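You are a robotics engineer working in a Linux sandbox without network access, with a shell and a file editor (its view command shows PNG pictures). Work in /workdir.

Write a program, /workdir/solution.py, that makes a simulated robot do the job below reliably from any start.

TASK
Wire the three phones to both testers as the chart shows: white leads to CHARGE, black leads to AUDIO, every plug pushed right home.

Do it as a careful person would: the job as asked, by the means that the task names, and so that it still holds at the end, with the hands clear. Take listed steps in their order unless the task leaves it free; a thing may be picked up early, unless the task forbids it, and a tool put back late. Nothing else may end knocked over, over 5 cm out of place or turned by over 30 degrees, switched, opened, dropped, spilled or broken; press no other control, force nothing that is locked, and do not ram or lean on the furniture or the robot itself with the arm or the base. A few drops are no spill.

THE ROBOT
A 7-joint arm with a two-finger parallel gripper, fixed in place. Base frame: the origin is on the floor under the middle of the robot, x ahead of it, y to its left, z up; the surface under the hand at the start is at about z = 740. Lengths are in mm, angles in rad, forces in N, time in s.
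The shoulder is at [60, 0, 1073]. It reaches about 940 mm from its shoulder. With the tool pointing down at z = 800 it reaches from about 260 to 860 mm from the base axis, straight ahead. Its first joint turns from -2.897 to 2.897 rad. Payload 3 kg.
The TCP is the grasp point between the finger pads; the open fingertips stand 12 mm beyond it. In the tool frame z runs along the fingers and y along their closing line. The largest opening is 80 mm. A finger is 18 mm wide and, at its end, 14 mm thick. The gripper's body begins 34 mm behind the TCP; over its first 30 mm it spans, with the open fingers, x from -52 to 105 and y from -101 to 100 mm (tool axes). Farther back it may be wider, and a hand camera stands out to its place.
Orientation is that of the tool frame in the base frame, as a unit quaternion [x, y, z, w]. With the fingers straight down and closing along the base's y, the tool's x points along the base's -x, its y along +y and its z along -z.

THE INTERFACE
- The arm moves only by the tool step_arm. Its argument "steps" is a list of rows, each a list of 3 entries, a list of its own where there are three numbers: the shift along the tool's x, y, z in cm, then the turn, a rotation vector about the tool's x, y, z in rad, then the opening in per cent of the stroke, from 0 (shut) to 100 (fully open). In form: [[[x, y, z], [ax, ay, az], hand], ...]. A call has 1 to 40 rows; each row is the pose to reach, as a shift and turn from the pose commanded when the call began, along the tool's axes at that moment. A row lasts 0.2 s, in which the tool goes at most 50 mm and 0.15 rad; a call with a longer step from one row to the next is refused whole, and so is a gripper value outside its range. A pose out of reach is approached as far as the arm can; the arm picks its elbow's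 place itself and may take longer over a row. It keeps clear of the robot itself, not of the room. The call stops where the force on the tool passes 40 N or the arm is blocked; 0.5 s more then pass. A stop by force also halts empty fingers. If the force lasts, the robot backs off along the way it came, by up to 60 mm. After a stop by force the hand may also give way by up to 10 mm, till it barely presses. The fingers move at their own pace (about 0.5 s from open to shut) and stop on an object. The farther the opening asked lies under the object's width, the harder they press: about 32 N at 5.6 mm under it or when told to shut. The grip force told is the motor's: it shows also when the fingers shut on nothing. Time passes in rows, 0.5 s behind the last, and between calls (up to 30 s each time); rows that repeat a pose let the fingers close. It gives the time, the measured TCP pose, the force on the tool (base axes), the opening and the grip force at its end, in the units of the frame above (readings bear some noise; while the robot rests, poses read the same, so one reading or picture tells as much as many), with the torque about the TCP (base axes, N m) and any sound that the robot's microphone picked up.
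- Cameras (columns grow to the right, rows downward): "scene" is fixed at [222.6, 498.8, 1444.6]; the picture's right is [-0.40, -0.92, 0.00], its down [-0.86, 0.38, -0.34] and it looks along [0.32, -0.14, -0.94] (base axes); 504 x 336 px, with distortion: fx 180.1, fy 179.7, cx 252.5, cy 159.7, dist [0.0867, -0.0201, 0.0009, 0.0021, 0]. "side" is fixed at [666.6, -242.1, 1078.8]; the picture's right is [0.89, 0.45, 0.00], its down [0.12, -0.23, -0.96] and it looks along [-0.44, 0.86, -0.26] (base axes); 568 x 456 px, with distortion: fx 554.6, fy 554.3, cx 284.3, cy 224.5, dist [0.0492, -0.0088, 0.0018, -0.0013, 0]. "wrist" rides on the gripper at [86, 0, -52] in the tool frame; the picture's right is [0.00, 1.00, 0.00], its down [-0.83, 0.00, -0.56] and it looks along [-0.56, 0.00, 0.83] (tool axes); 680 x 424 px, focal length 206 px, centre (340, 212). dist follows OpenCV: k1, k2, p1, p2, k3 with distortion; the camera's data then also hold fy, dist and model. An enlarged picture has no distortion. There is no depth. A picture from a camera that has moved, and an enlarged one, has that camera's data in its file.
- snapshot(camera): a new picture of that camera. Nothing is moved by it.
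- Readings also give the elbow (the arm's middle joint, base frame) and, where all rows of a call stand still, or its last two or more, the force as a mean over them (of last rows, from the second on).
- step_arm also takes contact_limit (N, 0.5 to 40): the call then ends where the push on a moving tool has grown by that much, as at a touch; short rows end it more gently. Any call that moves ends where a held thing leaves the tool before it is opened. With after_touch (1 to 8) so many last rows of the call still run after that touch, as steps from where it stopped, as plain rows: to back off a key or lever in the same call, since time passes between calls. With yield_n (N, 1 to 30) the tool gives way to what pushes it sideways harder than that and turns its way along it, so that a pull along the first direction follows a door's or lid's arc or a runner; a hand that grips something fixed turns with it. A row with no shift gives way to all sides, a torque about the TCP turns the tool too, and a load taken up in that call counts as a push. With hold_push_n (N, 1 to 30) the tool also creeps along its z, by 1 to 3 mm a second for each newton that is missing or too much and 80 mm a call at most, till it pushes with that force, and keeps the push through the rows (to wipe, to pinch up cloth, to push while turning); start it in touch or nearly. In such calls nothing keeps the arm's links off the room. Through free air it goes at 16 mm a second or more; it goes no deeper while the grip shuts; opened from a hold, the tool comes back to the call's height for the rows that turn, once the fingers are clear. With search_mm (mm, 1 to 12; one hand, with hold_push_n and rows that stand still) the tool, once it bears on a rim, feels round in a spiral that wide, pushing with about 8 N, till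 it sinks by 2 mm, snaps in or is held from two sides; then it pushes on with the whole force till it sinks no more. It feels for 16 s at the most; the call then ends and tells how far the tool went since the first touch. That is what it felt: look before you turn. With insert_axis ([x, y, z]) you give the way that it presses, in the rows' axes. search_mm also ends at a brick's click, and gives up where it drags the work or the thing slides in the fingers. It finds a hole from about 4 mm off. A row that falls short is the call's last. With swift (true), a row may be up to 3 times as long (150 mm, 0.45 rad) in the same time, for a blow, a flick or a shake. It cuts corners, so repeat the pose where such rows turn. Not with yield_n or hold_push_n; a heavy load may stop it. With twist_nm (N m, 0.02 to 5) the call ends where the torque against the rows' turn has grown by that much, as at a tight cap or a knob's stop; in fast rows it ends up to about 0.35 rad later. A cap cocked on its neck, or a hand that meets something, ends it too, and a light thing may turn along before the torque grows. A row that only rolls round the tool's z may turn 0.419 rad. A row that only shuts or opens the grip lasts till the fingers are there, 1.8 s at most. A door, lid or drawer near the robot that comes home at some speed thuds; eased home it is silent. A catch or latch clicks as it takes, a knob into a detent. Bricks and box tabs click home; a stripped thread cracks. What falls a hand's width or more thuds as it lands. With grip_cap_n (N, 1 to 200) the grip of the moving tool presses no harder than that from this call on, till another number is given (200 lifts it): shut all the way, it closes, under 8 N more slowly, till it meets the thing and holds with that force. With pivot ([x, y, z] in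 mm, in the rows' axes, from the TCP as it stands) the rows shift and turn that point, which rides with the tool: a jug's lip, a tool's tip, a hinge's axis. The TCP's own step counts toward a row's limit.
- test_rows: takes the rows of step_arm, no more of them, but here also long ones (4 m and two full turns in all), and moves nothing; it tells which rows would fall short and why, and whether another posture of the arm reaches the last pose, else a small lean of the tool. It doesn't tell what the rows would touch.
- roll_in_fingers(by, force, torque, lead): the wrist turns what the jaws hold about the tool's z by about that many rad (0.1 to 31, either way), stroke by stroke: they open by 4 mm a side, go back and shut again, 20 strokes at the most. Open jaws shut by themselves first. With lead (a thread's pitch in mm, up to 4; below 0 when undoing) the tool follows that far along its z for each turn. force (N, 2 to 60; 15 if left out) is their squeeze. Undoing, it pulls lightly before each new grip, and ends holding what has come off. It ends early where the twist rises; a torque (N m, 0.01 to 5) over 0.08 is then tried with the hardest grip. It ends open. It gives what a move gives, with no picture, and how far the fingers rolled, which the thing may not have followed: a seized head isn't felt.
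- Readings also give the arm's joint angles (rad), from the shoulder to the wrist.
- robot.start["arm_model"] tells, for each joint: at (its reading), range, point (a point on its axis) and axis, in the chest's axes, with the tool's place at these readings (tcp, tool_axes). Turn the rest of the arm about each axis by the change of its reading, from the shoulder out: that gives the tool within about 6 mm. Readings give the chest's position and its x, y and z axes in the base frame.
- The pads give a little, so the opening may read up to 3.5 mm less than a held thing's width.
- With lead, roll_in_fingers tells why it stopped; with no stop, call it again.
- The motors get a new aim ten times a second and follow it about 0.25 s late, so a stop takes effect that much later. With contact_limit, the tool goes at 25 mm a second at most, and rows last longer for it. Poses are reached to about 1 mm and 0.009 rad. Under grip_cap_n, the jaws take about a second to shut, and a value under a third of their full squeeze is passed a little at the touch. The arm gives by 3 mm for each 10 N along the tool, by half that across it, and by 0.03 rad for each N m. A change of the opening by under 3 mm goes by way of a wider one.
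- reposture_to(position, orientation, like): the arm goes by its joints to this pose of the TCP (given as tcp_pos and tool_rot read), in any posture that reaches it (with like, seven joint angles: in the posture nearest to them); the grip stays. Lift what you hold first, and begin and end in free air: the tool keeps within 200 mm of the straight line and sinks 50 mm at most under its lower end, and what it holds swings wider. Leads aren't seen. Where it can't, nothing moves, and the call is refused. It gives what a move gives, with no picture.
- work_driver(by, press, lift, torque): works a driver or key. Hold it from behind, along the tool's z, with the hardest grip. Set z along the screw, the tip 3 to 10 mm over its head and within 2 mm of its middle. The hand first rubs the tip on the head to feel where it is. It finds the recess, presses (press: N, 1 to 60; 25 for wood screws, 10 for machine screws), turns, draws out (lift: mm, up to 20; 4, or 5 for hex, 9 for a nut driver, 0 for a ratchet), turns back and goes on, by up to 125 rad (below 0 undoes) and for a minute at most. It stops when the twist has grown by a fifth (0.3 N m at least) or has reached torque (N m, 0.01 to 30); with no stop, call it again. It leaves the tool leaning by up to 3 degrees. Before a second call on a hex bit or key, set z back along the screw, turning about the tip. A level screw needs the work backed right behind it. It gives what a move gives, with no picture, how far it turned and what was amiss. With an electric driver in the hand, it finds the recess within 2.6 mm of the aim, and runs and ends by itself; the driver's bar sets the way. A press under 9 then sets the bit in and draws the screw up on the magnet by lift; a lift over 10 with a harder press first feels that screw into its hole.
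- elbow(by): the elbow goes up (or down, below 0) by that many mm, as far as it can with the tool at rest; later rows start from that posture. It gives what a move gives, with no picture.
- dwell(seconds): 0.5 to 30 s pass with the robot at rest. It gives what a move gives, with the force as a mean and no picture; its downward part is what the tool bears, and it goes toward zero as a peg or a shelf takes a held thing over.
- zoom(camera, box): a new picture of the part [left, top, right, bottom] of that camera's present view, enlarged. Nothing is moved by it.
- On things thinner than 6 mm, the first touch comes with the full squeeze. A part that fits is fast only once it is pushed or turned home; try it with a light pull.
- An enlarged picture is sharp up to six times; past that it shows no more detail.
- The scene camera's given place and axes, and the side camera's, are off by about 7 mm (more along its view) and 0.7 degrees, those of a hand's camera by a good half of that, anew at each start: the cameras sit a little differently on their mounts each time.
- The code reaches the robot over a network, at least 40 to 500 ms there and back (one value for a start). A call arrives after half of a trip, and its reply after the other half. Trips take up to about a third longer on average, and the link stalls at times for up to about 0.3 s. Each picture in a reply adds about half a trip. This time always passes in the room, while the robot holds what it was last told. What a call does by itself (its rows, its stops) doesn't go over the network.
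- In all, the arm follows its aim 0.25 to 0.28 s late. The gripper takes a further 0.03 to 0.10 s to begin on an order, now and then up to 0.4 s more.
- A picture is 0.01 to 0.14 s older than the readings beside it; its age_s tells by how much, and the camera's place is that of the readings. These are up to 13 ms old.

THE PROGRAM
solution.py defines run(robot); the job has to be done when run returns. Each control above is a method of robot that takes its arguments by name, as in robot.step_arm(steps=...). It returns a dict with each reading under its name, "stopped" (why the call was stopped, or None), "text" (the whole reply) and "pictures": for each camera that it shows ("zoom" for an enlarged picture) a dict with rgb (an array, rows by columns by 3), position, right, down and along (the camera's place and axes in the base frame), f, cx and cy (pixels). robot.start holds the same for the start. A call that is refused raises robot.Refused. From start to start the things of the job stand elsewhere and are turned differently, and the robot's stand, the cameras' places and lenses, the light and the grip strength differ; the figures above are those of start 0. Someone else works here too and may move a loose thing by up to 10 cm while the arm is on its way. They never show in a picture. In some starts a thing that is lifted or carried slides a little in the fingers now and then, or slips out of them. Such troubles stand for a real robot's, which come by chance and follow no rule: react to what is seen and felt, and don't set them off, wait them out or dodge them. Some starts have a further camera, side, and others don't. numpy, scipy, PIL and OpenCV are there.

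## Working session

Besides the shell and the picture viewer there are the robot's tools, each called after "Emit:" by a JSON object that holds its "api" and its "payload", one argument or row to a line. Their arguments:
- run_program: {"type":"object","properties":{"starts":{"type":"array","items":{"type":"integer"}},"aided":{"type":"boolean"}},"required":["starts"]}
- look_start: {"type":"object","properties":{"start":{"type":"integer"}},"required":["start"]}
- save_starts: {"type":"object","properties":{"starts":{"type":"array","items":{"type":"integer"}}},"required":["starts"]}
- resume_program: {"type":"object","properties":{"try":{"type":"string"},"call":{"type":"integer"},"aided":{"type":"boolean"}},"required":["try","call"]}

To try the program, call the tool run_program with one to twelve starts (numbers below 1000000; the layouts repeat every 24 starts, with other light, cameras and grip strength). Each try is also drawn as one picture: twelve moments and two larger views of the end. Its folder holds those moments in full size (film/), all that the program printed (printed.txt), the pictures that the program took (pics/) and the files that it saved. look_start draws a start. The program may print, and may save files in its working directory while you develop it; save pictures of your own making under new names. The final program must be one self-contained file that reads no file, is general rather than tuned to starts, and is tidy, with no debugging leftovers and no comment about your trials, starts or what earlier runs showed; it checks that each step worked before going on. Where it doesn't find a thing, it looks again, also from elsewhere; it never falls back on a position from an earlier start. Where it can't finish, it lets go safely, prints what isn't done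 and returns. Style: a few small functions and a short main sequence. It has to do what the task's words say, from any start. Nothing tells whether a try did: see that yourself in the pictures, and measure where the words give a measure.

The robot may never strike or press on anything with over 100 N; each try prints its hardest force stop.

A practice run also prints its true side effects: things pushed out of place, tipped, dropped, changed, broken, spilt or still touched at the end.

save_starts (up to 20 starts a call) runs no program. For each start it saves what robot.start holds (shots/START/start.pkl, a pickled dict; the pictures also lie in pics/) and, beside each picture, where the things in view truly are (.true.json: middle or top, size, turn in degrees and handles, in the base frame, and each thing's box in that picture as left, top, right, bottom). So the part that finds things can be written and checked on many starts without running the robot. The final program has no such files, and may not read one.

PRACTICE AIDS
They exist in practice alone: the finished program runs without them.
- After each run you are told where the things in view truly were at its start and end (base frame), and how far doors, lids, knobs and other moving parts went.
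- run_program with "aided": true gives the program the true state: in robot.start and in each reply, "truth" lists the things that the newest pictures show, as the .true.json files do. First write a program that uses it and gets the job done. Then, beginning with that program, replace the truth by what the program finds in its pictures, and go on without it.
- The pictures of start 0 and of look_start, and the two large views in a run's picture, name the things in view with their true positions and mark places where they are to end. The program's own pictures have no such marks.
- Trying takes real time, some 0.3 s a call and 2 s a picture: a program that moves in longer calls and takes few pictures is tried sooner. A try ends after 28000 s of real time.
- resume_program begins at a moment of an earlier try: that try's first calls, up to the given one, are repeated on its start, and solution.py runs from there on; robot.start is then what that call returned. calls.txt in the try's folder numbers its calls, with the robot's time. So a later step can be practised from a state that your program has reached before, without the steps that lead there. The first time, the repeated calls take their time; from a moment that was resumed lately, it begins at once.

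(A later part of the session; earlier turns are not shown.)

```bash
cd /workdir && ls && wc -l src/*.py && cat src/00_head.py src/10_hand.py src/20_rig.py
```

```text
__pycache__
build.sh
dev.py
pics
runs
shots
solution.py
src
src_v1
src_v2
start0
tmp
  103 src/00_head.py
  166 src/10_hand.py
  187 src/20_rig.py
  238 src/30_leads.py
  152 src/40_plan.py
  254 src/50_work.py
   73 src/60_main.py
   41 src/dev_common.py
   15 src/dev_gather.py
   56 src/dev_log.py
 1285 total
"""Wire three phones to the CHARGE and AUDIO testers as the chart shows.

All work is done in the rig's frame: the origin lies on the bench under the middle of the row of
sockets, x runs into the sockets, y to the left and z up. Lengths are in mm, angles in rad.
"""
import functools
import itertools
from collections import namedtuple
from dataclasses import dataclass, replace

import cv2
import numpy as np
from scipy import ndimage
from scipy.optimize import least_squares
from scipy.spatial.transform import Rotation

X, Y, Z = np.eye(3)
BENCH_HEIGHT, BENCH_FRONT = 740.0, -305.0
MAX_STEPS = 60

# The rig's build.
SOCKET_HEIGHT = 35.0
TESTER_Y, TESTER_PITCH, PHONE_PITCH = 198.0, 32.0, 86.0
CHARGE = [("wide", TESTER_Y + k * TESTER_PITCH) for k in (1, 0, -1)]
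AUDIO = [("jack", -TESTER_Y + k * TESTER_PITCH) for k in (1, 0, -1)]
PHONE_USB = [("slim", k * PHONE_PITCH + 3) for k in (1, 0, -1)]
PHONE_JACK = [("jack", k * PHONE_PITCH - 24) for k in (1, 0, -1)]
SOCKETS = CHARGE + PHONE_USB + PHONE_JACK + AUDIO
SOCKET_RIM = {"wide": (15.0, 7.0), "slim": (11.0, 5.0), "jack": (6.0, 6.0)}
CHART_FOOT, CHART_LEAN, CHART_COLUMN = 154.0, 0.38, 130.5
RIG_BOXES = np.array([[(0, 145, 0), (116, 251, 70)], [(0, -251, 0), (116, -145, 70)],
                      [(-4, -145, 0), (160, 145, 30)], [(0, -145, 0), (160, 145, 44)],
                      [(33, -145, 0), (46, 145, 54)], [(150, -185, 0), (260, 185, 270)]], float)

# The leads' build: a plug's body (length, width, height), its metal tip's length and its colour.
Build = namedtuple("Build", "length width height tip colour")
BUILDS = {"wide": Build(24, 16, 8, 9, "white"), "slim": Build(21, 12, 6, 7, "white"),
          "jack": Build(22, 8, 8, 14, "black")}
BOOT, CABLE_LENGTH, CABLE_WIDTH, TRACE_STEP = 8.0, 430.0, 3.3, 5.0

# The hand's outline in the tool frame, and the room it keeps out of besides the rig.
HAND_BOXES = [((-22, -102, -64), (22, 102, -34)), ((-53, -17, -70), (-20, 17, -38)),
              ((66, -18, -70), (106, 18, -32)), ((-9, -30, -34), (9, 30, 12))]
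OFF_LIMITS = np.array([[(50, 430, 0), (400, 900, 400)], [(50, -900, 0), (400, -430, 400)]], float)
FINGERTIP, FINGER_THICKNESS = 12.5, 14.0
GRIP_BACK, GRIP_PLAY, HOVER, CARRY_HEIGHT = 14.0, 3.5, 10.0, 72.0

# The hand camera in the tool frame, near enough to aim a zoom.
CAMERA_PLACE = np.array([86.0, 0, -52])
CAMERA_AXES = np.array([[0, 1, 0], [-0.827, 0, -0.563], [-0.563, 0, 0.827]]).T
PICTURE, FOCAL = np.array([680, 424]), 206.0


class Trouble(Exception):
    """A step did not work."""


def unit(v):
    return v / max(np.linalg.norm(v), 1e-9)


def ramp(v, low, high):
    return np.clip((v - low) / (high - low), 0, 1)


def wrap(angle):
    return (angle + np.pi) % (2 * np.pi) - np.pi


def turn(axis, angle):
    return Rotation.from_rotvec(np.multiply(axis, angle)).as_matrix()


def tool_axes(heading=0.0, lean=0.0):
    """Fingers down, the camera behind them facing `heading`; `lean` tips the fingers forward."""
    return turn(Z, heading) @ turn(Y, np.pi - lean)


def span(half, step):
    """Even steps from about -half through 0 to half."""
    return step * np.arange(-round(half / step), round(half / step) + 1)


def grid(xs, ys, zs):
    return np.stack(np.meshgrid(xs, ys, zs), -1).reshape(-1, 3).astype(float)


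def towards(heading):
    return np.stack([np.cos(heading), np.sin(heading)], -1)


def lifted(point, z):
    return np.array([point[0], point[1], z], float)


def bearing_of(v):
    return np.arctan2(v[1], v[0])


def mouth(socket):
    return np.array([0, socket[1], SOCKET_HEIGHT])


# ---------------------------------------------------------------- arm and camera

class View:
    """A picture of the hand camera, placed in the hand's working frame."""

    def __init__(self, picture, hand):
        self.picture, self.rgb = picture, picture["rgb"]
        self.f, self.centre = picture["f"], np.array([picture["cx"], picture["cy"]])
        self.place(hand.mount, hand.origin, hand.axes)

    def place(self, mount, origin, axes):
        told = np.array([self.picture[k] for k in ("right", "down", "along")]).T
        self.eye = (self.picture["position"] + told @ mount[:3] - origin) @ axes
        self.axes = axes.T @ told @ Rotation.from_rotvec(mount[3:]).as_matrix()
        return self

    def project(self, points):
        seen = (np.asarray(points) - self.eye) @ self.axes
        return self.centre + self.f * seen[..., :2] / np.maximum(seen[..., 2:], 1e-3)

    def shows(self, points, margin=0):
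        pixels = self.project(points)
        return ((pixels >= margin) & (pixels <= PICTURE - 1 - margin)).all(-1)

    def sample(self, points, image=None, border=cv2.BORDER_REPLICATE):
        """The picture's (or image's) values at a 2-D array of points."""
        pixels = np.clip(self.project(points), -9, 9999).astype(np.float32)
        image = self.rgb if image is None else image
        return cv2.remap(image, pixels, None, cv2.INTER_LINEAR, borderMode=border)


def sheet(origin, across, down, us, vs):
    """Points on a plane, as rows by columns by 3."""
    return origin + np.asarray(us)[None, :, None] * across + np.asarray(vs)[:, None, None] * down


class Hand:
    """Moves the tool to poses in a working frame and takes pictures there."""

    def __init__(self, robot):
        self.robot, self.reading = robot, robot.start
        self.origin, self.axes, self.mount = np.zeros(3), np.eye(3), np.zeros(6)
        self.shoulder = np.add(robot.start["chest position"], robot.start["arm_model"]["point"][0])
        self.opening, self.heard = self.gap, set()
        self.aim = self.pos, self.rot
        self.outline = np.vstack([grid(*(np.linspace(a, b, 2 + int((b - a) / 20)) for a, b in zip(*box)))
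                                  for box in HAND_BOXES])

    def set_frame(self, origin, yaw):
        pos, rot = self.origin + self.axes @ self.aim[0], self.axes @ self.aim[1]
        shoulder = self.origin + self.axes @ self.shoulder
        self.origin, self.axes = np.array(origin, float), turn(Z, yaw)
        self.aim = (pos - self.origin) @ self.axes, self.axes.T @ rot
        self.shoulder = (shoulder - self.origin) @ self.axes

    @property
    def pos(self):
        return (self.reading["tcp_pos"] - self.origin) @ self.axes

    @property
    def rot(self):
        return self.axes.T @ Rotation.from_quat(self.reading["tool_rot"]).as_matrix()

    @property
    def force(self):
        return np.array(self.reading.get("mean force", self.reading["force"])) @ self.axes

    @property
    def gap(self):
        return self.reading["finger_gap"]

    def reaches(self, pos, rot):
        """Whether the pose leaves the elbow a useful bend."""
        to_wrist = pos - 207 * rot[:, 2] - self.shoulder
        along = to_wrist @ rot[:, 2]
        return np.hypot(np.linalg.norm(to_wrist - along * rot[:, 2]) - 88, along) < 692

    def can(self, pos, rot, seated=()):
        """Whether the pose is in reach, and clear of the rig and of the plugs in the seated sockets."""
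        plugs = [[(-30, y - 6, 0), (0, y + 6, SOCKET_HEIGHT + 5)] for _, y in seated]
        points, boxes = (pos + self.outline @ rot.T)[:, None], np.array([*RIG_BOXES, *OFF_LIMITS, *plugs])
        wrist_turn = bearing_of(-rot[:, 0]) - bearing_of(pos - self.shoulder)
        return (self.reaches(pos, rot) and abs(wrist_turn) < 2.65
                and not ((points > boxes[:, 0] - 5) & (points < boxes[:, 1] + [5, 5, 2])).all(-1).any())

    def go(self, *poses, opening=None, step=40.0, rest=0, **options):
        """Go through poses (a position, or a position and axes). False if the arm was stopped."""
        self.opening = self.opening if opening is None else opening
        path = [self.aim]
        for pose in poses or [self.aim]:
            pos, rot = pose if isinstance(pose, tuple) else (pose, path[-1][1])
            start, start_rot = path[-1]
            shift, spin = pos - start, Rotation.from_matrix(start_rot.T @ rot).as_rotvec()
            n = int(np.ceil(max(np.linalg.norm(shift) / step, np.linalg.norm(spin) / 0.13, 1)))
            path += [(start + shift * k / n, start_rot @ turn(spin, k / n)) for k in range(1, n + 1)]
        path = path[1:] + path[-1:] * rest
        return all(self.run_rows(path[i:i + 20], options) for i in range(0, len(path), 20))

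    def run_rows(self, path, options):
        start, start_rot = self.aim
        rows = [[((pos - start) @ start_rot / 10).tolist(),
                 Rotation.from_matrix(start_rot.T @ rot).as_rotvec().tolist(),
                 float(np.clip(self.opening / 0.8, 0, 100))] for pos, rot in path]
        self.reading = self.robot.step_arm(steps=rows, **options)
        self.heard.update(sound for sound in ("snap", "pop") if sound in self.reading["text"])
        self.aim = path[-1]
        if self.reading["stopped"] or np.linalg.norm(self.aim[0] - self.pos) > 10:
            way = unit(path[-1][0] - start)
            on_line = start + way * ((self.pos - start) @ way)
            straight = np.linalg.norm(on_line - self.pos) < 3 and np.allclose(start_rot, path[-1][1], atol=0.01)
            self.aim = (on_line, start_rot) if straight else (self.pos, self.rot)
            return False
        return True

    def move(self, *poses, **options):
        """Like go, through free air, where a stop is a fault."""
        if not self.go(*poses, **options):
            raise Trouble(f"the arm fell short ({self.reading['stopped']})")

    def settle(self, within=0.7):
        """Take out most of what is left of the arm's error."""
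        pos, rot = self.aim
        for share in (0.85, 0.6, 0.5):
            if np.linalg.norm(pos - self.pos) < within and np.allclose(rot, self.rot, atol=0.012):
                break
            self.aim = pos + share * (self.pos - pos), self.rot
            self.move((pos, rot), rest=2)

    def rise(self, height):
        if self.aim[0][2] < height:
            self.go(lifted(self.aim[0], height))

    def travel(self, pos, rot, opening):
        """Go to a pose high in the air, by the joints if the straight way fails or twists the arm."""
        self.rise(100)
        arrived = self.go((pos, rot), opening=opening, rest=2)
        if opening == 0 and self.gap > 1.2:
            self.go(opening=60, rest=5)
        joints = self.reading["joint angles"]
        if arrived and max(abs(joints[2]), abs(joints[4])) < 1.3:
            return
        self.rise(200)
        place, axes = self.origin + self.axes @ pos, self.axes @ rot
        bearing = bearing_of(place)
        like = [bearing, 0.2, 0, 2.2, 0, 0.8, wrap(bearing - np.arctan2(-axes[0, 1], axes[1, 1]))]
        try:
            self.reading = self.robot.reposture_to(position=place.tolist(), like=[float(a) for a in like],
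                                                   orientation=Rotation.from_matrix(axes).as_quat().tolist())
        except self.robot.Refused:
            pass
        self.aim = self.pos, self.rot
        self.move((pos, rot), rest=2)

    def look(self, target=None, zoom=1.0, box=None):
        """A picture, enlarged round a point or to a box."""
        if target is not None:
            seen = ((target - self.pos) @ self.rot - CAMERA_PLACE) @ CAMERA_AXES
            half = PICTURE / 2 / zoom
            middle = np.clip(PICTURE / 2 + FOCAL * seen[:2] / seen[2], half, PICTURE - half)
            box = [*(middle - half), *(middle + half)]
        if box is None:
            return View(self.robot.snapshot(camera="wrist")["pictures"]["wrist"], self)
        reply = self.robot.zoom(camera="wrist", box=[int(round(v)) for v in box])
        return View(reply["pictures"]["zoom"], self)


# ---------------------------------------------------------------- the rig and its chart

def colours(rgb):
    r, g, b = cv2.split(cv2.GaussianBlur(rgb, (0, 0), 0.8).astype(np.float32) + 6)
    return {"green": ramp(g / np.maximum(r, b), 1.05, 1.25),
            "navy": ramp(b / r, 0.7, 0.85) * ramp(g / b, 1.25, 1.1) * ramp(g, 140, 100),
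            "phone": ramp(r / g, 2.0, 2.6) * ramp(b / g, 0.6, 0.8) + ramp(b / r, 1.3, 1.7)
                     + ramp(g / b, 2.4, 3.2) * ramp(g / r, 0.68, 0.76),
            "wood": ramp(r / b, 1.5, 1.9) * ramp(r / g, 2.0, 1.8) * ramp(r / g, 1.1, 1.2)}


def match_rig(view, xs, ys, yaws, z):
    """(score, origin, yaw) of the rig's pose whose coloured parts fit the view best."""
    maps = colours(view.rgb)
    tester = np.vstack([grid([4, 33, 70, 112], [-48, 48], [70]), grid([75, 112], [0], [70]),
                        grid([0], [-48, 48], [6, 45]), grid([0], [0], [26])])
    phone = np.vstack([grid([0], [-25, -12, 14], [38]), grid([86, 104], [-18, 18], [43])])
    marks = [("green", tester - TESTER_Y * Y, 0.35), ("navy", tester + TESTER_Y * Y, 0.2),
             ("phone", np.vstack([phone + k * PHONE_PITCH * Y for k in (-1, 0, 1)]), 0.35),
             ("wood", grid([-15], np.arange(-240, 241, 60), [0]), 0.1)]
    origins, found = grid(xs, ys, [z]), []
    for yaw in yaws:
        score = np.prod([(0.02 + view.sample(origins[:, None] + points @ turn(Z, yaw).T, maps[name],
                                             cv2.BORDER_CONSTANT).mean(1)) ** weight
                         for name, points, weight in marks], axis=0)
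        found.append((score.max(), origins[score.argmax()], yaw))
    return max(found, key=lambda f: f[0])


def locate_rig(view, z):
    wide = np.arange(-480, 481, 12)
    facing = bearing_of(view.axes[:, 2])
    x, y, _ = view.eye + turn(Z, facing) @ (330 * X)
    _, (x, y, _), yaw = match_rig(view, x + wide, y + wide, facing + np.radians(np.arange(-70, 71, 5)), z)
    near = np.arange(-21, 22, 3)
    return match_rig(view, x + near, y + near, yaw + np.radians(np.arange(-5, 5.1, 0.5)), z)


def swing_to(hand, bearing, radius, height):
    """Go on an arc round the robot, facing outward."""
    now = bearing_of(hand.pos - hand.shoulder)
    arc = [np.array([hand.shoulder[0] + radius * np.cos(a), hand.shoulder[1] + radius * np.sin(a), height])
           for a in np.linspace(now, bearing, 2 + int(abs(bearing - now) / 0.3))]
    hand.go(*arc[:-1], (arc[-1], tool_axes(bearing)), opening=80, rest=2)


def find_rig(hand):
    """Set the hand's frame on the rig, roughly: look from before it until the estimate settles."""
    first = bearing_of(hand.pos - hand.shoulder)
    for bearing in (0.6 * first, 0.0, 0.8, -0.8, 1.5, -1.5):
        swing_to(hand, bearing, 420, BENCH_HEIGHT + 320)
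        score, origin, yaw = locate_rig(hand.look(), BENCH_HEIGHT)
        for _ in range(4):
            if score < 0.25:
                break
            hand.set_frame(origin, yaw)
            hand.go((np.array([-130.0, 0, 260]), tool_axes(0, 0.15)), rest=2)
            score, shift, more = locate_rig(hand.look(), 0)
            origin, yaw = hand.origin + hand.axes @ shift, yaw + more
            if score > 0.5 and np.linalg.norm(shift) < 25 and abs(more) < 0.08:
                hand.set_frame(origin, yaw)
                return
        hand.set_frame(np.zeros(3), 0)
    raise Trouble("the rig was not found")


def peak(scores, row, col):
    """The place of a maximum, to a fraction of a cell."""
    def offset(a, b, c):
        return 0.5 * (a - c) / min(a - 2 * b + c, -1e-9)
    if not (0 < row < scores.shape[0] - 1 and 0 < col < scores.shape[1] - 1):
        return np.array([row, col], float)
    return np.array([row + offset(*scores[row - 1:row + 2, col]), col + offset(*scores[row, col - 1:col + 2])])


def spot_sockets(view, reach, cell=0.2):
    """[(socket, pixel)] of the pale socket rims, sought up to `reach` from where they should be."""
    pale, scores = view.rgb.min(2).astype(np.float32), {}
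    for socket in SOCKETS:
        if view.shows(mouth(socket), 25):
            w, h = np.divide(SOCKET_RIM[socket[0]], 2)
            u, v = np.meshgrid(span(w + 1.2, cell), span(h + 1.2, cell))
            out = np.hypot(u, v) - w if socket[0] == "jack" else np.maximum(abs(u) - w, abs(v) - h)
            rim = np.exp(-((out + 0.3) / 0.45) ** 2).astype(np.float32)
            face = view.sample(sheet(mouth(socket), Y, Z, span(u.max() + reach, cell), span(v.max() + reach, cell)), pale)
            scores[socket] = cv2.matchTemplate(face, rim, cv2.TM_CCOEFF_NORMED)
    if not scores:
        return []
    together = sum(ndimage.maximum_filter(s, 7).clip(0) ** 2 for s in scores.values())
    row, col = np.unravel_index(ndimage.gaussian_filter(together, 2).argmax(), together.shape)
    rows, cols = np.indices(together.shape)
    found = []
    for socket, score in scores.items():
        best = np.unravel_index(np.where(np.hypot(rows - row, cols - col) < 9, score, -1).argmax(), score.shape)
        if score[best] > 0.55:
            dz, dy = (peak(score, *best) - score.shape[0] // 2) * cell
            found.append((socket, view.project(mouth(socket) + dy * Y + dz * Z)))
    return found


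def fit_rig(hand, views, reach):
    """Fit the rig's pose and the camera's mount to the sockets in the views; the errors in mm."""
    spots = [spot_sockets(view, reach) for view in views]
    origin, yaw = hand.origin, bearing_of(hand.axes[:, 0])

    def errors(p):
        out = []
        for view, found in zip(views, spots):
            view.place(p[3:], origin + lifted(p, 0), turn(Z, yaw + p[2]))
            out += [(view.project(mouth(s)) - pixel) * np.linalg.norm(mouth(s) - view.eye) / view.f
                    for s, pixel in found]
        return np.concatenate(out + [p[3:6] * 0.01, p[6:] * 8])

    fit = least_squares(errors, np.r_[np.zeros(3), hand.mount], loss="cauchy", f_scale=reach / 10,
                        x_scale=[1, 1, 0.005, 1, 1, 1, 0.005, 0.005, 0.005])
    hand.mount = fit.x[3:]
    hand.set_frame(origin + lifted(fit.x, 0), yaw + fit.x[2])
    return np.linalg.norm(errors(fit.x)[:-6].reshape(-1, 2), axis=1)


def calibrate(hand):
    """Find the rig exactly, and the camera's true mount with it; gives the views taken."""
    views = []
    for extra in (0, 15, 30):
        for y, heading, lean, back, up in ((198, 0, 0.3, 70, 50), (190, 0.6, 0.1, 75, 55), (50, -0.5, -0.1, 65, 70),
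                                           (-50, 0.55, -0.15, 65, 70), (-190, -0.55, 0, 75, 55), (-198, 0, 0.25, 70, 50)):
            target = np.array([0, y, SOCKET_HEIGHT])
            pos = target + turn(Z, heading) @ [-back - extra, 0, up + extra]
            hand.go((pos, tool_axes(heading, lean)), opening=80, rest=3)
            views.append(hand.look(target, 3))
        for reach in (14, 7, 4, 2):
            errors = fit_rig(hand, views, reach)
        if (errors < 0.4).sum() >= max(15, 0.75 * len(errors)):
            return views
    raise Trouble("the sockets could not be measured")


def glyph(view, points):
    """The pale character in the middle of a patch, cut out and brought to one size."""
    patch = view.sample(points, view.rgb.min(2))
    _, ink = cv2.threshold(patch, 0, 1, cv2.THRESH_BINARY | cv2.THRESH_OTSU)
    count, labels, stats, middles = cv2.connectedComponentsWithStats(ink)
    off_middle = np.linalg.norm(middles - np.divide(ink.shape[::-1], 2), axis=1) / ink.shape[0]
    k = max(range(1, count), key=lambda i: stats[i, 4] * (off_middle[i] < 0.25), default=0)
    left, top, w, h, _ = stats[k]
    cut = cv2.resize((labels == k)[top:top + h, left:left + w].astype(np.float32), (24, 32))
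    cut = cv2.GaussianBlur(cut, (0, 0), 1.2).ravel()
    return unit(cut - cut.mean())


def best_order(scores):
    """For each row of a square table its column, and how clearly that beats the next best order."""
    ranked = sorted((sum(scores[i][j] for i, j in enumerate(order)), order)
                    for order in itertools.permutations(range(len(scores))))
    return ranked[-1][1], ranked[-1][0] - ranked[-2][0]


def read_chart(hand, views):
    """The six links, each a pair (tester socket, phone socket)."""
    def label(socket):
        at = mouth(socket) + 14.5 * Z
        view = max((v for v in views if v.shows(at, 45)), key=lambda v: unit(at - v.eye)[0])
        return glyph(view, sheet(at, -Y, -Z, np.arange(-10, 10, 0.2), np.arange(-8, 8, 0.2)))

    up = turn(Y, CHART_LEAN) @ Z
    board = sheet(CHART_FOOT * X, -Y, up, np.arange(-70, 71), np.arange(260, 50, -1))
    for back, height in ((160, 230), (190, 210), (130, 260)):
        hand.travel(np.array([-back, 0.0, height]), tool_axes(0, 0.25), 80)
        view = hand.look(np.array([130, 0, 95]), 2.4)
        r, g, b = cv2.split(view.rgb.astype(np.float32))
        tints = [(r - g).clip(0), (b - r).clip(0), (g - b).clip(0)]
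        cells = [cv2.blur(view.sample(board, tint), (96, 36)) for tint in tints]
        rows = [board[np.unravel_index(cell.argmax(), cell.shape)] for cell in cells]
        phones, sure = best_order([[view.sample(sheet([0, y, 38], Y, Z, [-32, -18, -12, 12, 22], [-2, 0, 2]), tint).mean() / 50
                                    for _, y in PHONE_USB] for tint in tints])
        links = []
        for side, tester, phone in ((1, CHARGE, PHONE_USB), (-1, AUDIO, PHONE_JACK)):
            printed = [glyph(view, sheet(row + side * CHART_COLUMN * Y, -Y, -up, np.arange(-20, 20, 0.4),
                                         np.arange(-17, 17, 0.4))) for row in rows]
            order, margin = best_order(np.array(printed) @ np.array([label(s) for s in tester]).T)
            links += [(tester[i], phone[j]) for i, j in zip(order, phones)]
            sure = min(sure, margin)
        if sure > 0.2 and np.diff(sorted(row[2] for row in rows)).min() > 25:
            return links
    raise Trouble("the chart could not be read")
```

```bash
cd /workdir && cat src/30_leads.py src/40_plan.py
```

```text
# ---------------------------------------------------------------- plugs and cables

@dataclass(eq=False)
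class Plug:
    """A loose plug: its body's front, where it points, its middle's height, and how well it was seen."""
    kind: str
    front: np.ndarray
    heading: float
    z: float = 3.5
    pitch: float = 0.0
    score: float = 0.0

    def behind(self, distance):
        return self.front - distance * towards(self.heading)

    @property
    def grip(self):
        return self.behind(GRIP_BACK)

    @property
    def root(self):
        return self.behind(BUILDS[self.kind].length + BOOT)

    def moved(self, other):
        """How far this pose is from another's, in mm."""
        return np.linalg.norm(self.front - other.front) + 30 * abs(wrap(self.heading - other.heading))


class TopView:
    """Maps of how white and how black things stand out from the bench, on a level plane."""

    def __init__(self, low, high, cell, z=3.5):
        self.low, self.cell, self.z = np.array(low, float), cell, z
        self.size = tuple(int(n) for n in (high - self.low) / cell)
        self.maps = {name: np.zeros(self.size[::-1], np.float32) for name in ("white", "black", "seen")}
        self.maps["eye"] = np.zeros((*self.size[::-1], 3), np.float32)

    def flatten(self, view):
        """The view laid on the plane, and where that shows the bench rather than the rig."""
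        corners = np.float32([(0, 0), (1, 0), (1, 1), (0, 1)]) * 50
        seen = np.float32([*view.eye[:2] + 100 * view.axes[:2, 2] - self.low]) / self.cell + corners
        pixels = view.project(np.c_[self.low + seen * self.cell, [self.z] * 4])
        warp = cv2.getPerspectiveTransform(np.float32(pixels), np.float32(seen))
        shown = cv2.warpPerspective(np.ones(view.rgb.shape[:2], np.uint8), warp, self.size, flags=cv2.INTER_NEAREST)
        for low, high in RIG_BOXES + [[-1.5], [1.5]]:
            box = grid(*zip(low, high))
            box[:, 2] = box[:, 2].clip(0, view.eye[2] - 30)
            hidden = view.eye + (box - view.eye) * (view.eye[2] - self.z) / (view.eye[2] - box[:, 2:])
            cv2.fillConvexPoly(shown, cv2.convexHull(np.int32((hidden[:, :2] - self.low) / self.cell)), 0)
        return cv2.warpPerspective(view.rgb, warp, self.size, borderMode=cv2.BORDER_REPLICATE), shown > 0

    def add(self, view, afresh=False):
        """Fill in what this view shows; what earlier ones showed stays, unless it is to be drawn afresh."""
        rgb, shown = self.flatten(view)
        skip = round(3 / self.cell)
        nearest = ndimage.distance_transform_edt(~shown[::skip, ::skip], return_distances=False, return_indices=True)
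        mirrored = [np.clip(2 * n - i, 0, len(i.swapaxes(0, k)) - 1) for k, (n, i) in enumerate(zip(nearest, np.indices(nearest.shape[1:])))]
        ground = cv2.resize(cv2.medianBlur(rgb[::skip, ::skip][tuple(mirrored)], 21), self.size)
        new = shown & (afresh | (self.maps["seen"] == 0))
        r, _, b = ((rgb[new] + 4.0) / (ground[new] + 4.0)).T
        self.maps["white"][new] = ramp(b, 1.1, 1.6) * ramp(b / r, 1.1, 1.35)
        self.maps["black"][new] = ramp(r / np.sqrt(b / r), 0.54, 0.3)
        self.maps["eye"][new | (self.maps["seen"] == 0)] = view.eye
        self.maps["seen"][new] = 1
        return self.derive()

    def derive(self):
        """From the colour maps: where the bench is taken, and where a cable of each colour may run."""
        self.maps["taken"] = np.float32(np.maximum(self.maps["white"], self.maps["black"]) > 0.6)
        for colour, other, full in (("white", "black", 0.65), ("black", "white", 0.55)):
            cable = ramp(cv2.GaussianBlur(self.maps[colour], (0, 0), 1.3 / self.cell), 0, full)
            unknown = np.maximum(1 - self.maps["seen"], cv2.dilate(self.maps[other], None))
            self.maps[colour + " way"] = np.maximum(3 * cable, 2.3 * unknown)
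        return self

    def at(self, name, points):
        """The values of a map at an array of points."""
        cells = ((points - self.low) / self.cell).astype(np.float32)
        rows = np.resize(cells, (cells.size // 2000 + 1, 1000, 2))
        return cv2.remap(self.maps[name], rows, None, cv2.INTER_LINEAR).ravel()[:cells.size // 2].reshape(cells.shape[:-1])

    def eye(self, point):
        """From where the map was seen at a point."""
        column, row = np.clip((point - self.low) / self.cell, 0, np.subtract(self.size, 1)).astype(int)
        return self.maps["eye"][row, column]

    def flat(self, points, eye):
        """Where points in space show on the map."""
        rays = points - eye
        return eye[:2] + rays[..., :2] * (self.z - eye[2]) / rays[..., 2:]

    def draw(self, name, points, width, value):
        cells = np.int32((np.asarray(points) - self.low) / self.cell)
        cv2.polylines(self.maps[name], [cells], False, value, int(width / self.cell))


def stereo(views, middle, z):
    """From two views side by side: a map of what lies at height z, and of what hangs in the "air" over it."""
    tops = [TopView(middle - 120, middle + 120, 0.5, z).add(view) for view in views]
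    left, right = (top.maps for top in tops)
    disc = cv2.getStructuringElement(cv2.MORPH_ELLIPSE, (5, 5))
    filled = [np.max([m["white"], m["black"], 1 - m["seen"]], axis=0) for m in (left, right)]
    lying = np.minimum(*(cv2.dilate(f, disc) for f in filled))
    hanging = [m["taken"] * (cv2.dilate(lying * m["seen"], disc) < 0.5) for m in (left, right)]
    near = tops[0]

    def layer(view, image, height):
        scale = (view.eye[2] - z) / (view.eye[2] - height)
        warp = np.c_[scale * np.eye(2), (1 - scale) * (view.eye[:2] - near.low) / near.cell]
        return cv2.warpAffine(image, warp, near.size, flags=cv2.WARP_INVERSE_MAP)

    near.maps = {name: np.minimum(np.minimum(*filled), np.maximum(left[name], right[name])) for name in ("white", "black")}
    near.maps["seen"] = np.maximum(left["seen"], right["seen"])
    near.maps["air"] = np.max([np.minimum(*map(layer, views, images, [height] * 2))
                               for images in ((hanging[0], right["taken"]), (left["taken"], hanging[1]))
                               for height in np.arange(z + 8, max(z + 20, 44), 2)], axis=0)
    near.derive().maps["taken"] = np.float32(lying * np.maximum(left["taken"], right["taken"]) > 0.6)
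    return near


def plug_scores(top, kind, middles, headings, pitches, margin):
    """How well a plug's upper face fits at each pose: filled `margin` inside it, empty that far outside."""
    build, eye = BUILDS[kind], top.eye(middles[0, :2])
    ahead, left = np.c_[towards(headings), pitches], np.c_[towards(headings + np.pi / 2), 0 * pitches]
    face = 0 if kind == "jack" else 0.4 * build.height

    def mean(us, vs, up=face):
        u, v = (a.reshape(-1, 1, 1) for a in np.meshgrid(us, vs))
        return top.at(build.colour, top.flat(middles + up * Z + u * ahead + v * left, eye)).mean(0)

    def outside(us, vs):
        return np.minimum(mean(us, vs), mean(us, vs, face - 0.7 * build.height))

    end, half, both = build.length / 2, build.width / 2, np.array([-1, 1])
    along, across = np.linspace(3 - end, end - 3, 6), (half - 1.5) * both
    body = mean(along, [margin - half, 0, half - margin])
    sides = (outside(along, [-half - margin]) + outside(along, [half + margin])) / 2
    nose = mean([end - margin], [*across, 0]) - outside([end + margin, end + 3.5], (half - 0.5) * both)
    tail = mean([margin - end], across) - outside([-end - margin, -end - 5], max(half - 1.5, 4.2) * both)
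    stub = mean(-end - np.array([2, 6, 10, 14, 18]), [0], 0)
    beyond = mean(end + build.tip + np.array([2, 5, 8]), 1.5 * both)
    return np.sqrt(stub) * body * (0.45 * (body - sides) + 0.3 * nose + 0.25 * tail - 0.2 * beyond).clip(0)


def fit_plug(tops, plug, margin, shifts, turns, rises=(0,), pitches=(0,), eye=None):
    """The best pose on a grid of changes; rises go along the line of sight from `eye`."""
    half, middle = BUILDS[plug.kind].length / 2, lifted(plug.behind(BUILDS[plug.kind].length / 2), plug.z)
    sight = Z if eye is None else (eye - middle) / (eye[2] - plug.z)
    dx, dy, dh, dz, dp = (a.ravel() for a in np.meshgrid(shifts, shifts, turns, rises, pitches))
    middles = middle + np.c_[dx, dy, 0 * dz] + dz[:, None] * sight
    headings, pitches = plug.heading + dh, plug.pitch + dp
    scores = np.mean([plug_scores(top, plug.kind, middles, headings, pitches, margin) for top in tops], axis=0)
    k = scores.argmax()
    front = middles[k, :2] + half * towards(headings[k])
    return Plug(plug.kind, front, wrap(headings[k]), middles[k, 2], pitches[k], scores[k])


def cable_marks(top, colour, points, headings):
    """How much the map looks like a thin cable running that way."""
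    side = 5 * towards(headings + np.pi / 2)
    beside = top.at(colour, points + side) + top.at(colour, points - side)
    return top.at(colour, points) - 0.5 * beside


def trace(top, colour, start, heading, length, beam=600):
    """Smooth ways along a cable: for each step their (points, headings, costs, parents)."""
    changes = np.array([0, 0.012, -0.012, 0.035, -0.035, 0.08, -0.08, 0.2, -0.2])
    offsets = grid([-1.5, 0, 1.5], [0], [-0.12, -0.06, 0, 0.06, 0.12])
    points = start + offsets[:, :1] * towards(heading + np.pi / 2)
    headings, costs, bends = heading + offsets[:, 2], np.zeros(15), np.zeros(15)
    steps = [(points, headings, costs, np.zeros(15, int))]
    for _ in range(int(length / TRACE_STEP)):
        parent, change = (a.ravel() for a in np.meshgrid(np.arange(len(points)), changes))
        jolt = change / (0.012 + 0.25 * abs(bends[parent]))
        bends = (bends[parent] + change).clip(-0.6, 0.6)
        points = points[parent] + TRACE_STEP * towards(headings[parent] + bends / 2)
        headings = headings[parent] + bends
        costs = costs[parent] + 3 - top.at(colour + " way", points) + np.log1p(jolt ** 2 / 4) + 2 * bends ** 2
        keep = costs.argsort()
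        keep = keep[costs[keep] < costs[keep[0]] + 45]
        cells = np.round(np.c_[points, headings / 0.04, bends / 0.04][keep]) @ [1e9, 1e6, 1e3, 1]
        keep = keep[np.sort(np.unique(cells, return_index=True)[1])]
        areas = np.round(np.c_[points / 6, headings / 0.4][keep]) @ [1e6, 1e3, 1]
        by_area = np.argsort(areas, kind="stable")
        rank = np.arange(len(keep)) - np.searchsorted(areas[by_area], areas[by_area])
        keep = keep[np.sort(by_area[rank < 20])[:beam]]
        points, headings, costs, bends = points[keep], headings[keep], costs[keep], bends[keep]
        steps.append((points, headings, costs, parent[keep]))
    return steps


def cable_of(top, plug, length):
    """Points along the first stretch of a plug's cable, and its headings there toward the plug."""
    way, index = [], 0
    for points, _, _, parents in trace(top, BUILDS[plug.kind].colour, plug.root, plug.heading + np.pi, length, 100)[::-1]:
        way.insert(0, points[index])
        index = parents[index]
    return np.array(way), bearing_of(-np.gradient(way, axis=0).T)


def find_plugs(top, colour):
    """Plugs of a colour that have a cable behind them, the best first."""
    mass = cv2.GaussianBlur(top.maps[colour], (0, 0), 3.5 / top.cell)
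    found = []
    for cell in np.argwhere((mass == ndimage.maximum_filter(mass, 7)) & (mass > 0.5)):
        for kind in (k for k, build in BUILDS.items() if build.colour == colour):
            plug = Plug(kind, top.low + cell[::-1] * top.cell + [BUILDS[kind].length / 2, 0], 0.0)
            plug = fit_plug([top], plug, 1.8, span(6, 2), span(np.pi, 0.15))
            found.append(fit_plug([top], plug, 1.4, span(3, 0.75), span(0.12, 0.04)))
    plugs = []
    for plug in sorted(found, key=lambda p: -p.score):
        if plug.score > 0.3 and all(np.linalg.norm(plug.behind(11) - p.behind(11)) > 12 for p in plugs):
            plug.score *= ramp(cable_marks(top, colour, *cable_of(top, plug, 100)).mean(), 0.1, 0.6)
            plugs.append(plug)
    return sorted(plugs, key=lambda p: -p.score)


def join_costs(top, plug, ends):
    """For each end (its root and heading on the map), how poorly a cable leads there from the plug."""
    steps = trace(top, BUILDS[plug.kind].colour, plug.root, plug.heading + np.pi, CABLE_LENGTH + 70)
    return [min((costs + (np.linalg.norm(points - root, axis=1) - 3).clip(0) / 2 + 5 * abs(wrap(headings - heading))).min()
                + ((n * TRACE_STEP - CABLE_LENGTH) / 25) ** 2
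                for n, (points, headings, costs, _) in enumerate(steps) if n * TRACE_STEP > CABLE_LENGTH - 90)
            for root, heading in ends]


def patch(points, heading, us, vs):
    """For each point a grid round it, `us` along the heading and `vs` across."""
    u, v = (a.reshape(-1, 1) for a in np.meshgrid(us, vs))
    return np.asarray(points)[..., None, :] + u * towards(heading) + v * towards(heading + np.pi / 2)


def clutter(top, point, heading, width, name="taken"):
    """The area of things (mm²) where the fingers come down beside something that wide."""
    across = width / 2 + np.arange(2.5, GRIP_PLAY + FINGER_THICKNESS + 1)
    return top.at(name, patch(point, heading, span(10, 1), np.r_[across, -across])).sum()


# ---------------------------------------------------------------- which plug goes where

def camera_pose(eye, lean):
    rot = tool_axes(0, lean)
    return np.array(eye, float) - rot @ CAMERA_PLACE, rot


def look_down(hand, point, height, zoom, sides=(0,), upright=0.0):
    """Pictures of a point from as nearly above it as the arm can get, `sides` to its left."""
    for slope in (0, 0.15, 0.3, 0.45, 0.7, 1.1):
        lean = min(np.arctan(slope) - upright, 0.3)
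        poses = [camera_pose(point + [-slope * height, side, height], lean) for side in sides]
        if all(hand.can(*pose) for pose in poses):
            break
    views = []
    for pose in poses:
        hand.travel(*pose, opening=0)
        views.append(hand.look(point, zoom))
    return views


def loose_plugs(top, seated, doubts):
    """The likeliest plugs for the empty sockets, the colours that fall short, and whether there are more."""
    found = [next((checked for seen, checked in doubts if seen.kind == plug.kind and seen.moved(plug) < 8), plug)
             for colour in ("white", "black") for plug in find_plugs(top, colour)]
    plugs, short, more = [], set(), False
    for kind, build in BUILDS.items():
        due = sum(s[0] == kind and s not in seated for s in SOCKETS)
        likely = sorted((p for p in found if p.kind == kind and p.score > 0.45), key=lambda p: -p.score)
        plugs += likely[:due]
        short |= {build.colour} if len(likely) < due else set()
        more |= any(p.score > 0.7 for p in likely[due:])
    return plugs, short, more


def survey(hand, seated, doubts, y):
    """A map of the bench seen from above `y`, and beside the testers too if plugs are missing."""
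    top = TopView((-400, -430), (150, 430), 1.0)
    hand.travel(*camera_pose((-200, y, 305), -0.27), opening=0)
    for box in ((60, 140, 350, 321), (330, 140, 620, 321), (215, 0, 465, 156), (0, 0, 250, 156), (430, 0, 680, 156)):
        top.add(hand.look(box=box))
    plugs, short, more = loose_plugs(top, seated, doubts)
    for side in (1, -1) if "white" in short else (-1, 1):
        if short:
            hand.travel(*camera_pose((-200, side * 270, 280), 0.2), opening=0)
            top.add(hand.look(np.array([10, side * 290, 0]), 3), afresh=True)
            plugs, short, more = loose_plugs(top, seated, doubts)
    return top, plugs, more


def pairings(ends):
    """All ways to pair the ends off, also leaving some over."""
    if len(ends) < 2:
        yield []
        return
    yield from pairings(ends[1:])
    for k in range(1, len(ends)):
        yield from ([(ends[0], ends[k])] + rest for rest in pairings(ends[1:k] + ends[k + 1:]))


def kind_of(end):
    return end.kind if isinstance(end, Plug) else end[0]


def memory_cost(pair, known):
    """How far the two ends are from having been one lead at the last look."""
    def change(now, before):
        if isinstance(now, Plug) and isinstance(before, Plug) and now.kind == before.kind:
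            return min(now.moved(before) / 4, 16)
        return 0 if now == before else 20
    return min((change(pair[0], a) + change(pair[1], b) for lead in known for a, b in (lead, lead[::-1])), default=20)


def fold_cost(a, b):
    """How unlike two plugs lie to those of a folded lead: side by side, the same way round."""
    if not isinstance(b, Plug):
        return 10
    apart, ahead = b.front - a.front, unit(towards(a.heading) + towards(b.heading))
    return min((abs(np.linalg.norm(apart) - 42) + abs(apart @ ahead)) / 5 + 10 * abs(wrap(a.heading - b.heading)), 16)


def pair_up(top, plugs, sockets, known):
    """The leads, each a loose plug and its other end: a loose plug, or the socket that it is in."""
    def on_map(end):
        if isinstance(end, Plug):
            return end.root, end.heading
        root = mouth(end) - (BUILDS[end[0]].length + BOOT) * X
        return top.flat(root, top.eye(root[:2])), 0.0

    leads = []
    for colour, kinds in (("white", {"wide", "slim"}), ("black", {"jack"})):
        ends = [end for end in plugs + sockets if kind_of(end) in kinds]
        costs = {}
        for k, a in enumerate(ends):
            mates = [b for b in ends[k + 1:] if {kind_of(a), kind_of(b)} == kinds]
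            if mates and isinstance(a, Plug):
                for b, cost in zip(mates, join_costs(top, a, [on_map(b) for b in mates])):
                    costs[a, b] = min(0.6 * cost, 22) + min(memory_cost((a, b), known), 20) + fold_cost(a, b) - 52
        leads += min(pairings(ends), key=lambda pairs: sum(costs.get(pair, np.inf) for pair in pairs))
    return leads


def covers(way, plug):
    """How much a cable along these points would hinder a grip on the plug."""
    return ramp(np.linalg.norm(way - plug.grip, axis=1).min(), 40, 18)


def plugged_way(first, second):
    """Roughly where a lead will lie between two sockets."""
    t = np.linspace(0, 1, 50)[:, None]
    depth = 4 / 3 * np.sqrt(max(CABLE_LENGTH ** 2 - 1.3 * (first[1] - second[1]) ** 2, 0)) / 2
    return np.c_[-32 - 3 * depth * t * (1 - t), first[1] + (second[1] - first[1]) * t * t * (3 - 2 * t)]


def first_move(top, lead, link, misses):
    """(cost, plug, socket): the better way to begin a link with a lead that lies loose."""
    moves = []
    for (a, b), (first, second) in itertools.product((lead, lead[::-1]), (link, link[::-1])):
        if a.kind == first[0]:
            sweep = np.linspace((-70, first[1]), (a.behind(230) + b.behind(230)) / 2, 30)
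            cost = (covers(sweep, b) + (abs(a.front[1] - first[1]) + abs(b.front[1] - second[1])) / 400
                    + 0.5 * ramp(clutter(top, a.grip, a.heading, BUILDS[a.kind].width + 4), 10, 40)
                    + sum(0.3 for miss in misses if np.linalg.norm(miss.pos[:2] - a.grip) < 20))
            moves.append((cost, a, first))
    return min(moves, key=lambda move: move[0], default=(np.inf, None, None))


def next_move(top, leads, links, seated, misses):
    """The plug to take next and its socket: a begun link first, else so that cables cover few loose plugs."""
    for plug, end in leads:
        if not isinstance(end, Plug):
            return plug, next(s for link in links if end in link for s in link if s != end)
    links = [link for link in links if not seated.intersection(link)]
    moves = {(lead, link): first_move(top, lead, link, misses) for lead in leads for link in links}
    moves = {key: move for key, move in moves.items() if move[1]}
    hinder = {(link, lead): sum(covers(plugged_way(*link), plug) for plug in lead) for lead in leads for link in links}
    buried = {lead: sum(ramp(clutter(top, p.grip, p.heading, BUILDS[p.kind].width + 4), 10, 40) for p in lead)
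              for lead in leads}

    @functools.cache
    def best(leads, links):
        options = [(move[0] + sum(hinder[link, other] for other in leads - {lead}) + 0.3 * buried[lead] * len(leads)
                    + best(leads - {lead}, links - {link})[0], move[1:])
                   for (lead, link), move in moves.items() if lead in leads and link in links]
        return min(options, key=lambda option: option[0], default=(0, None))

    move = best(frozenset(leads), frozenset(links))[1]
    if move is None:
        raise Trouble("no lead was found for the open links")
    return move
```

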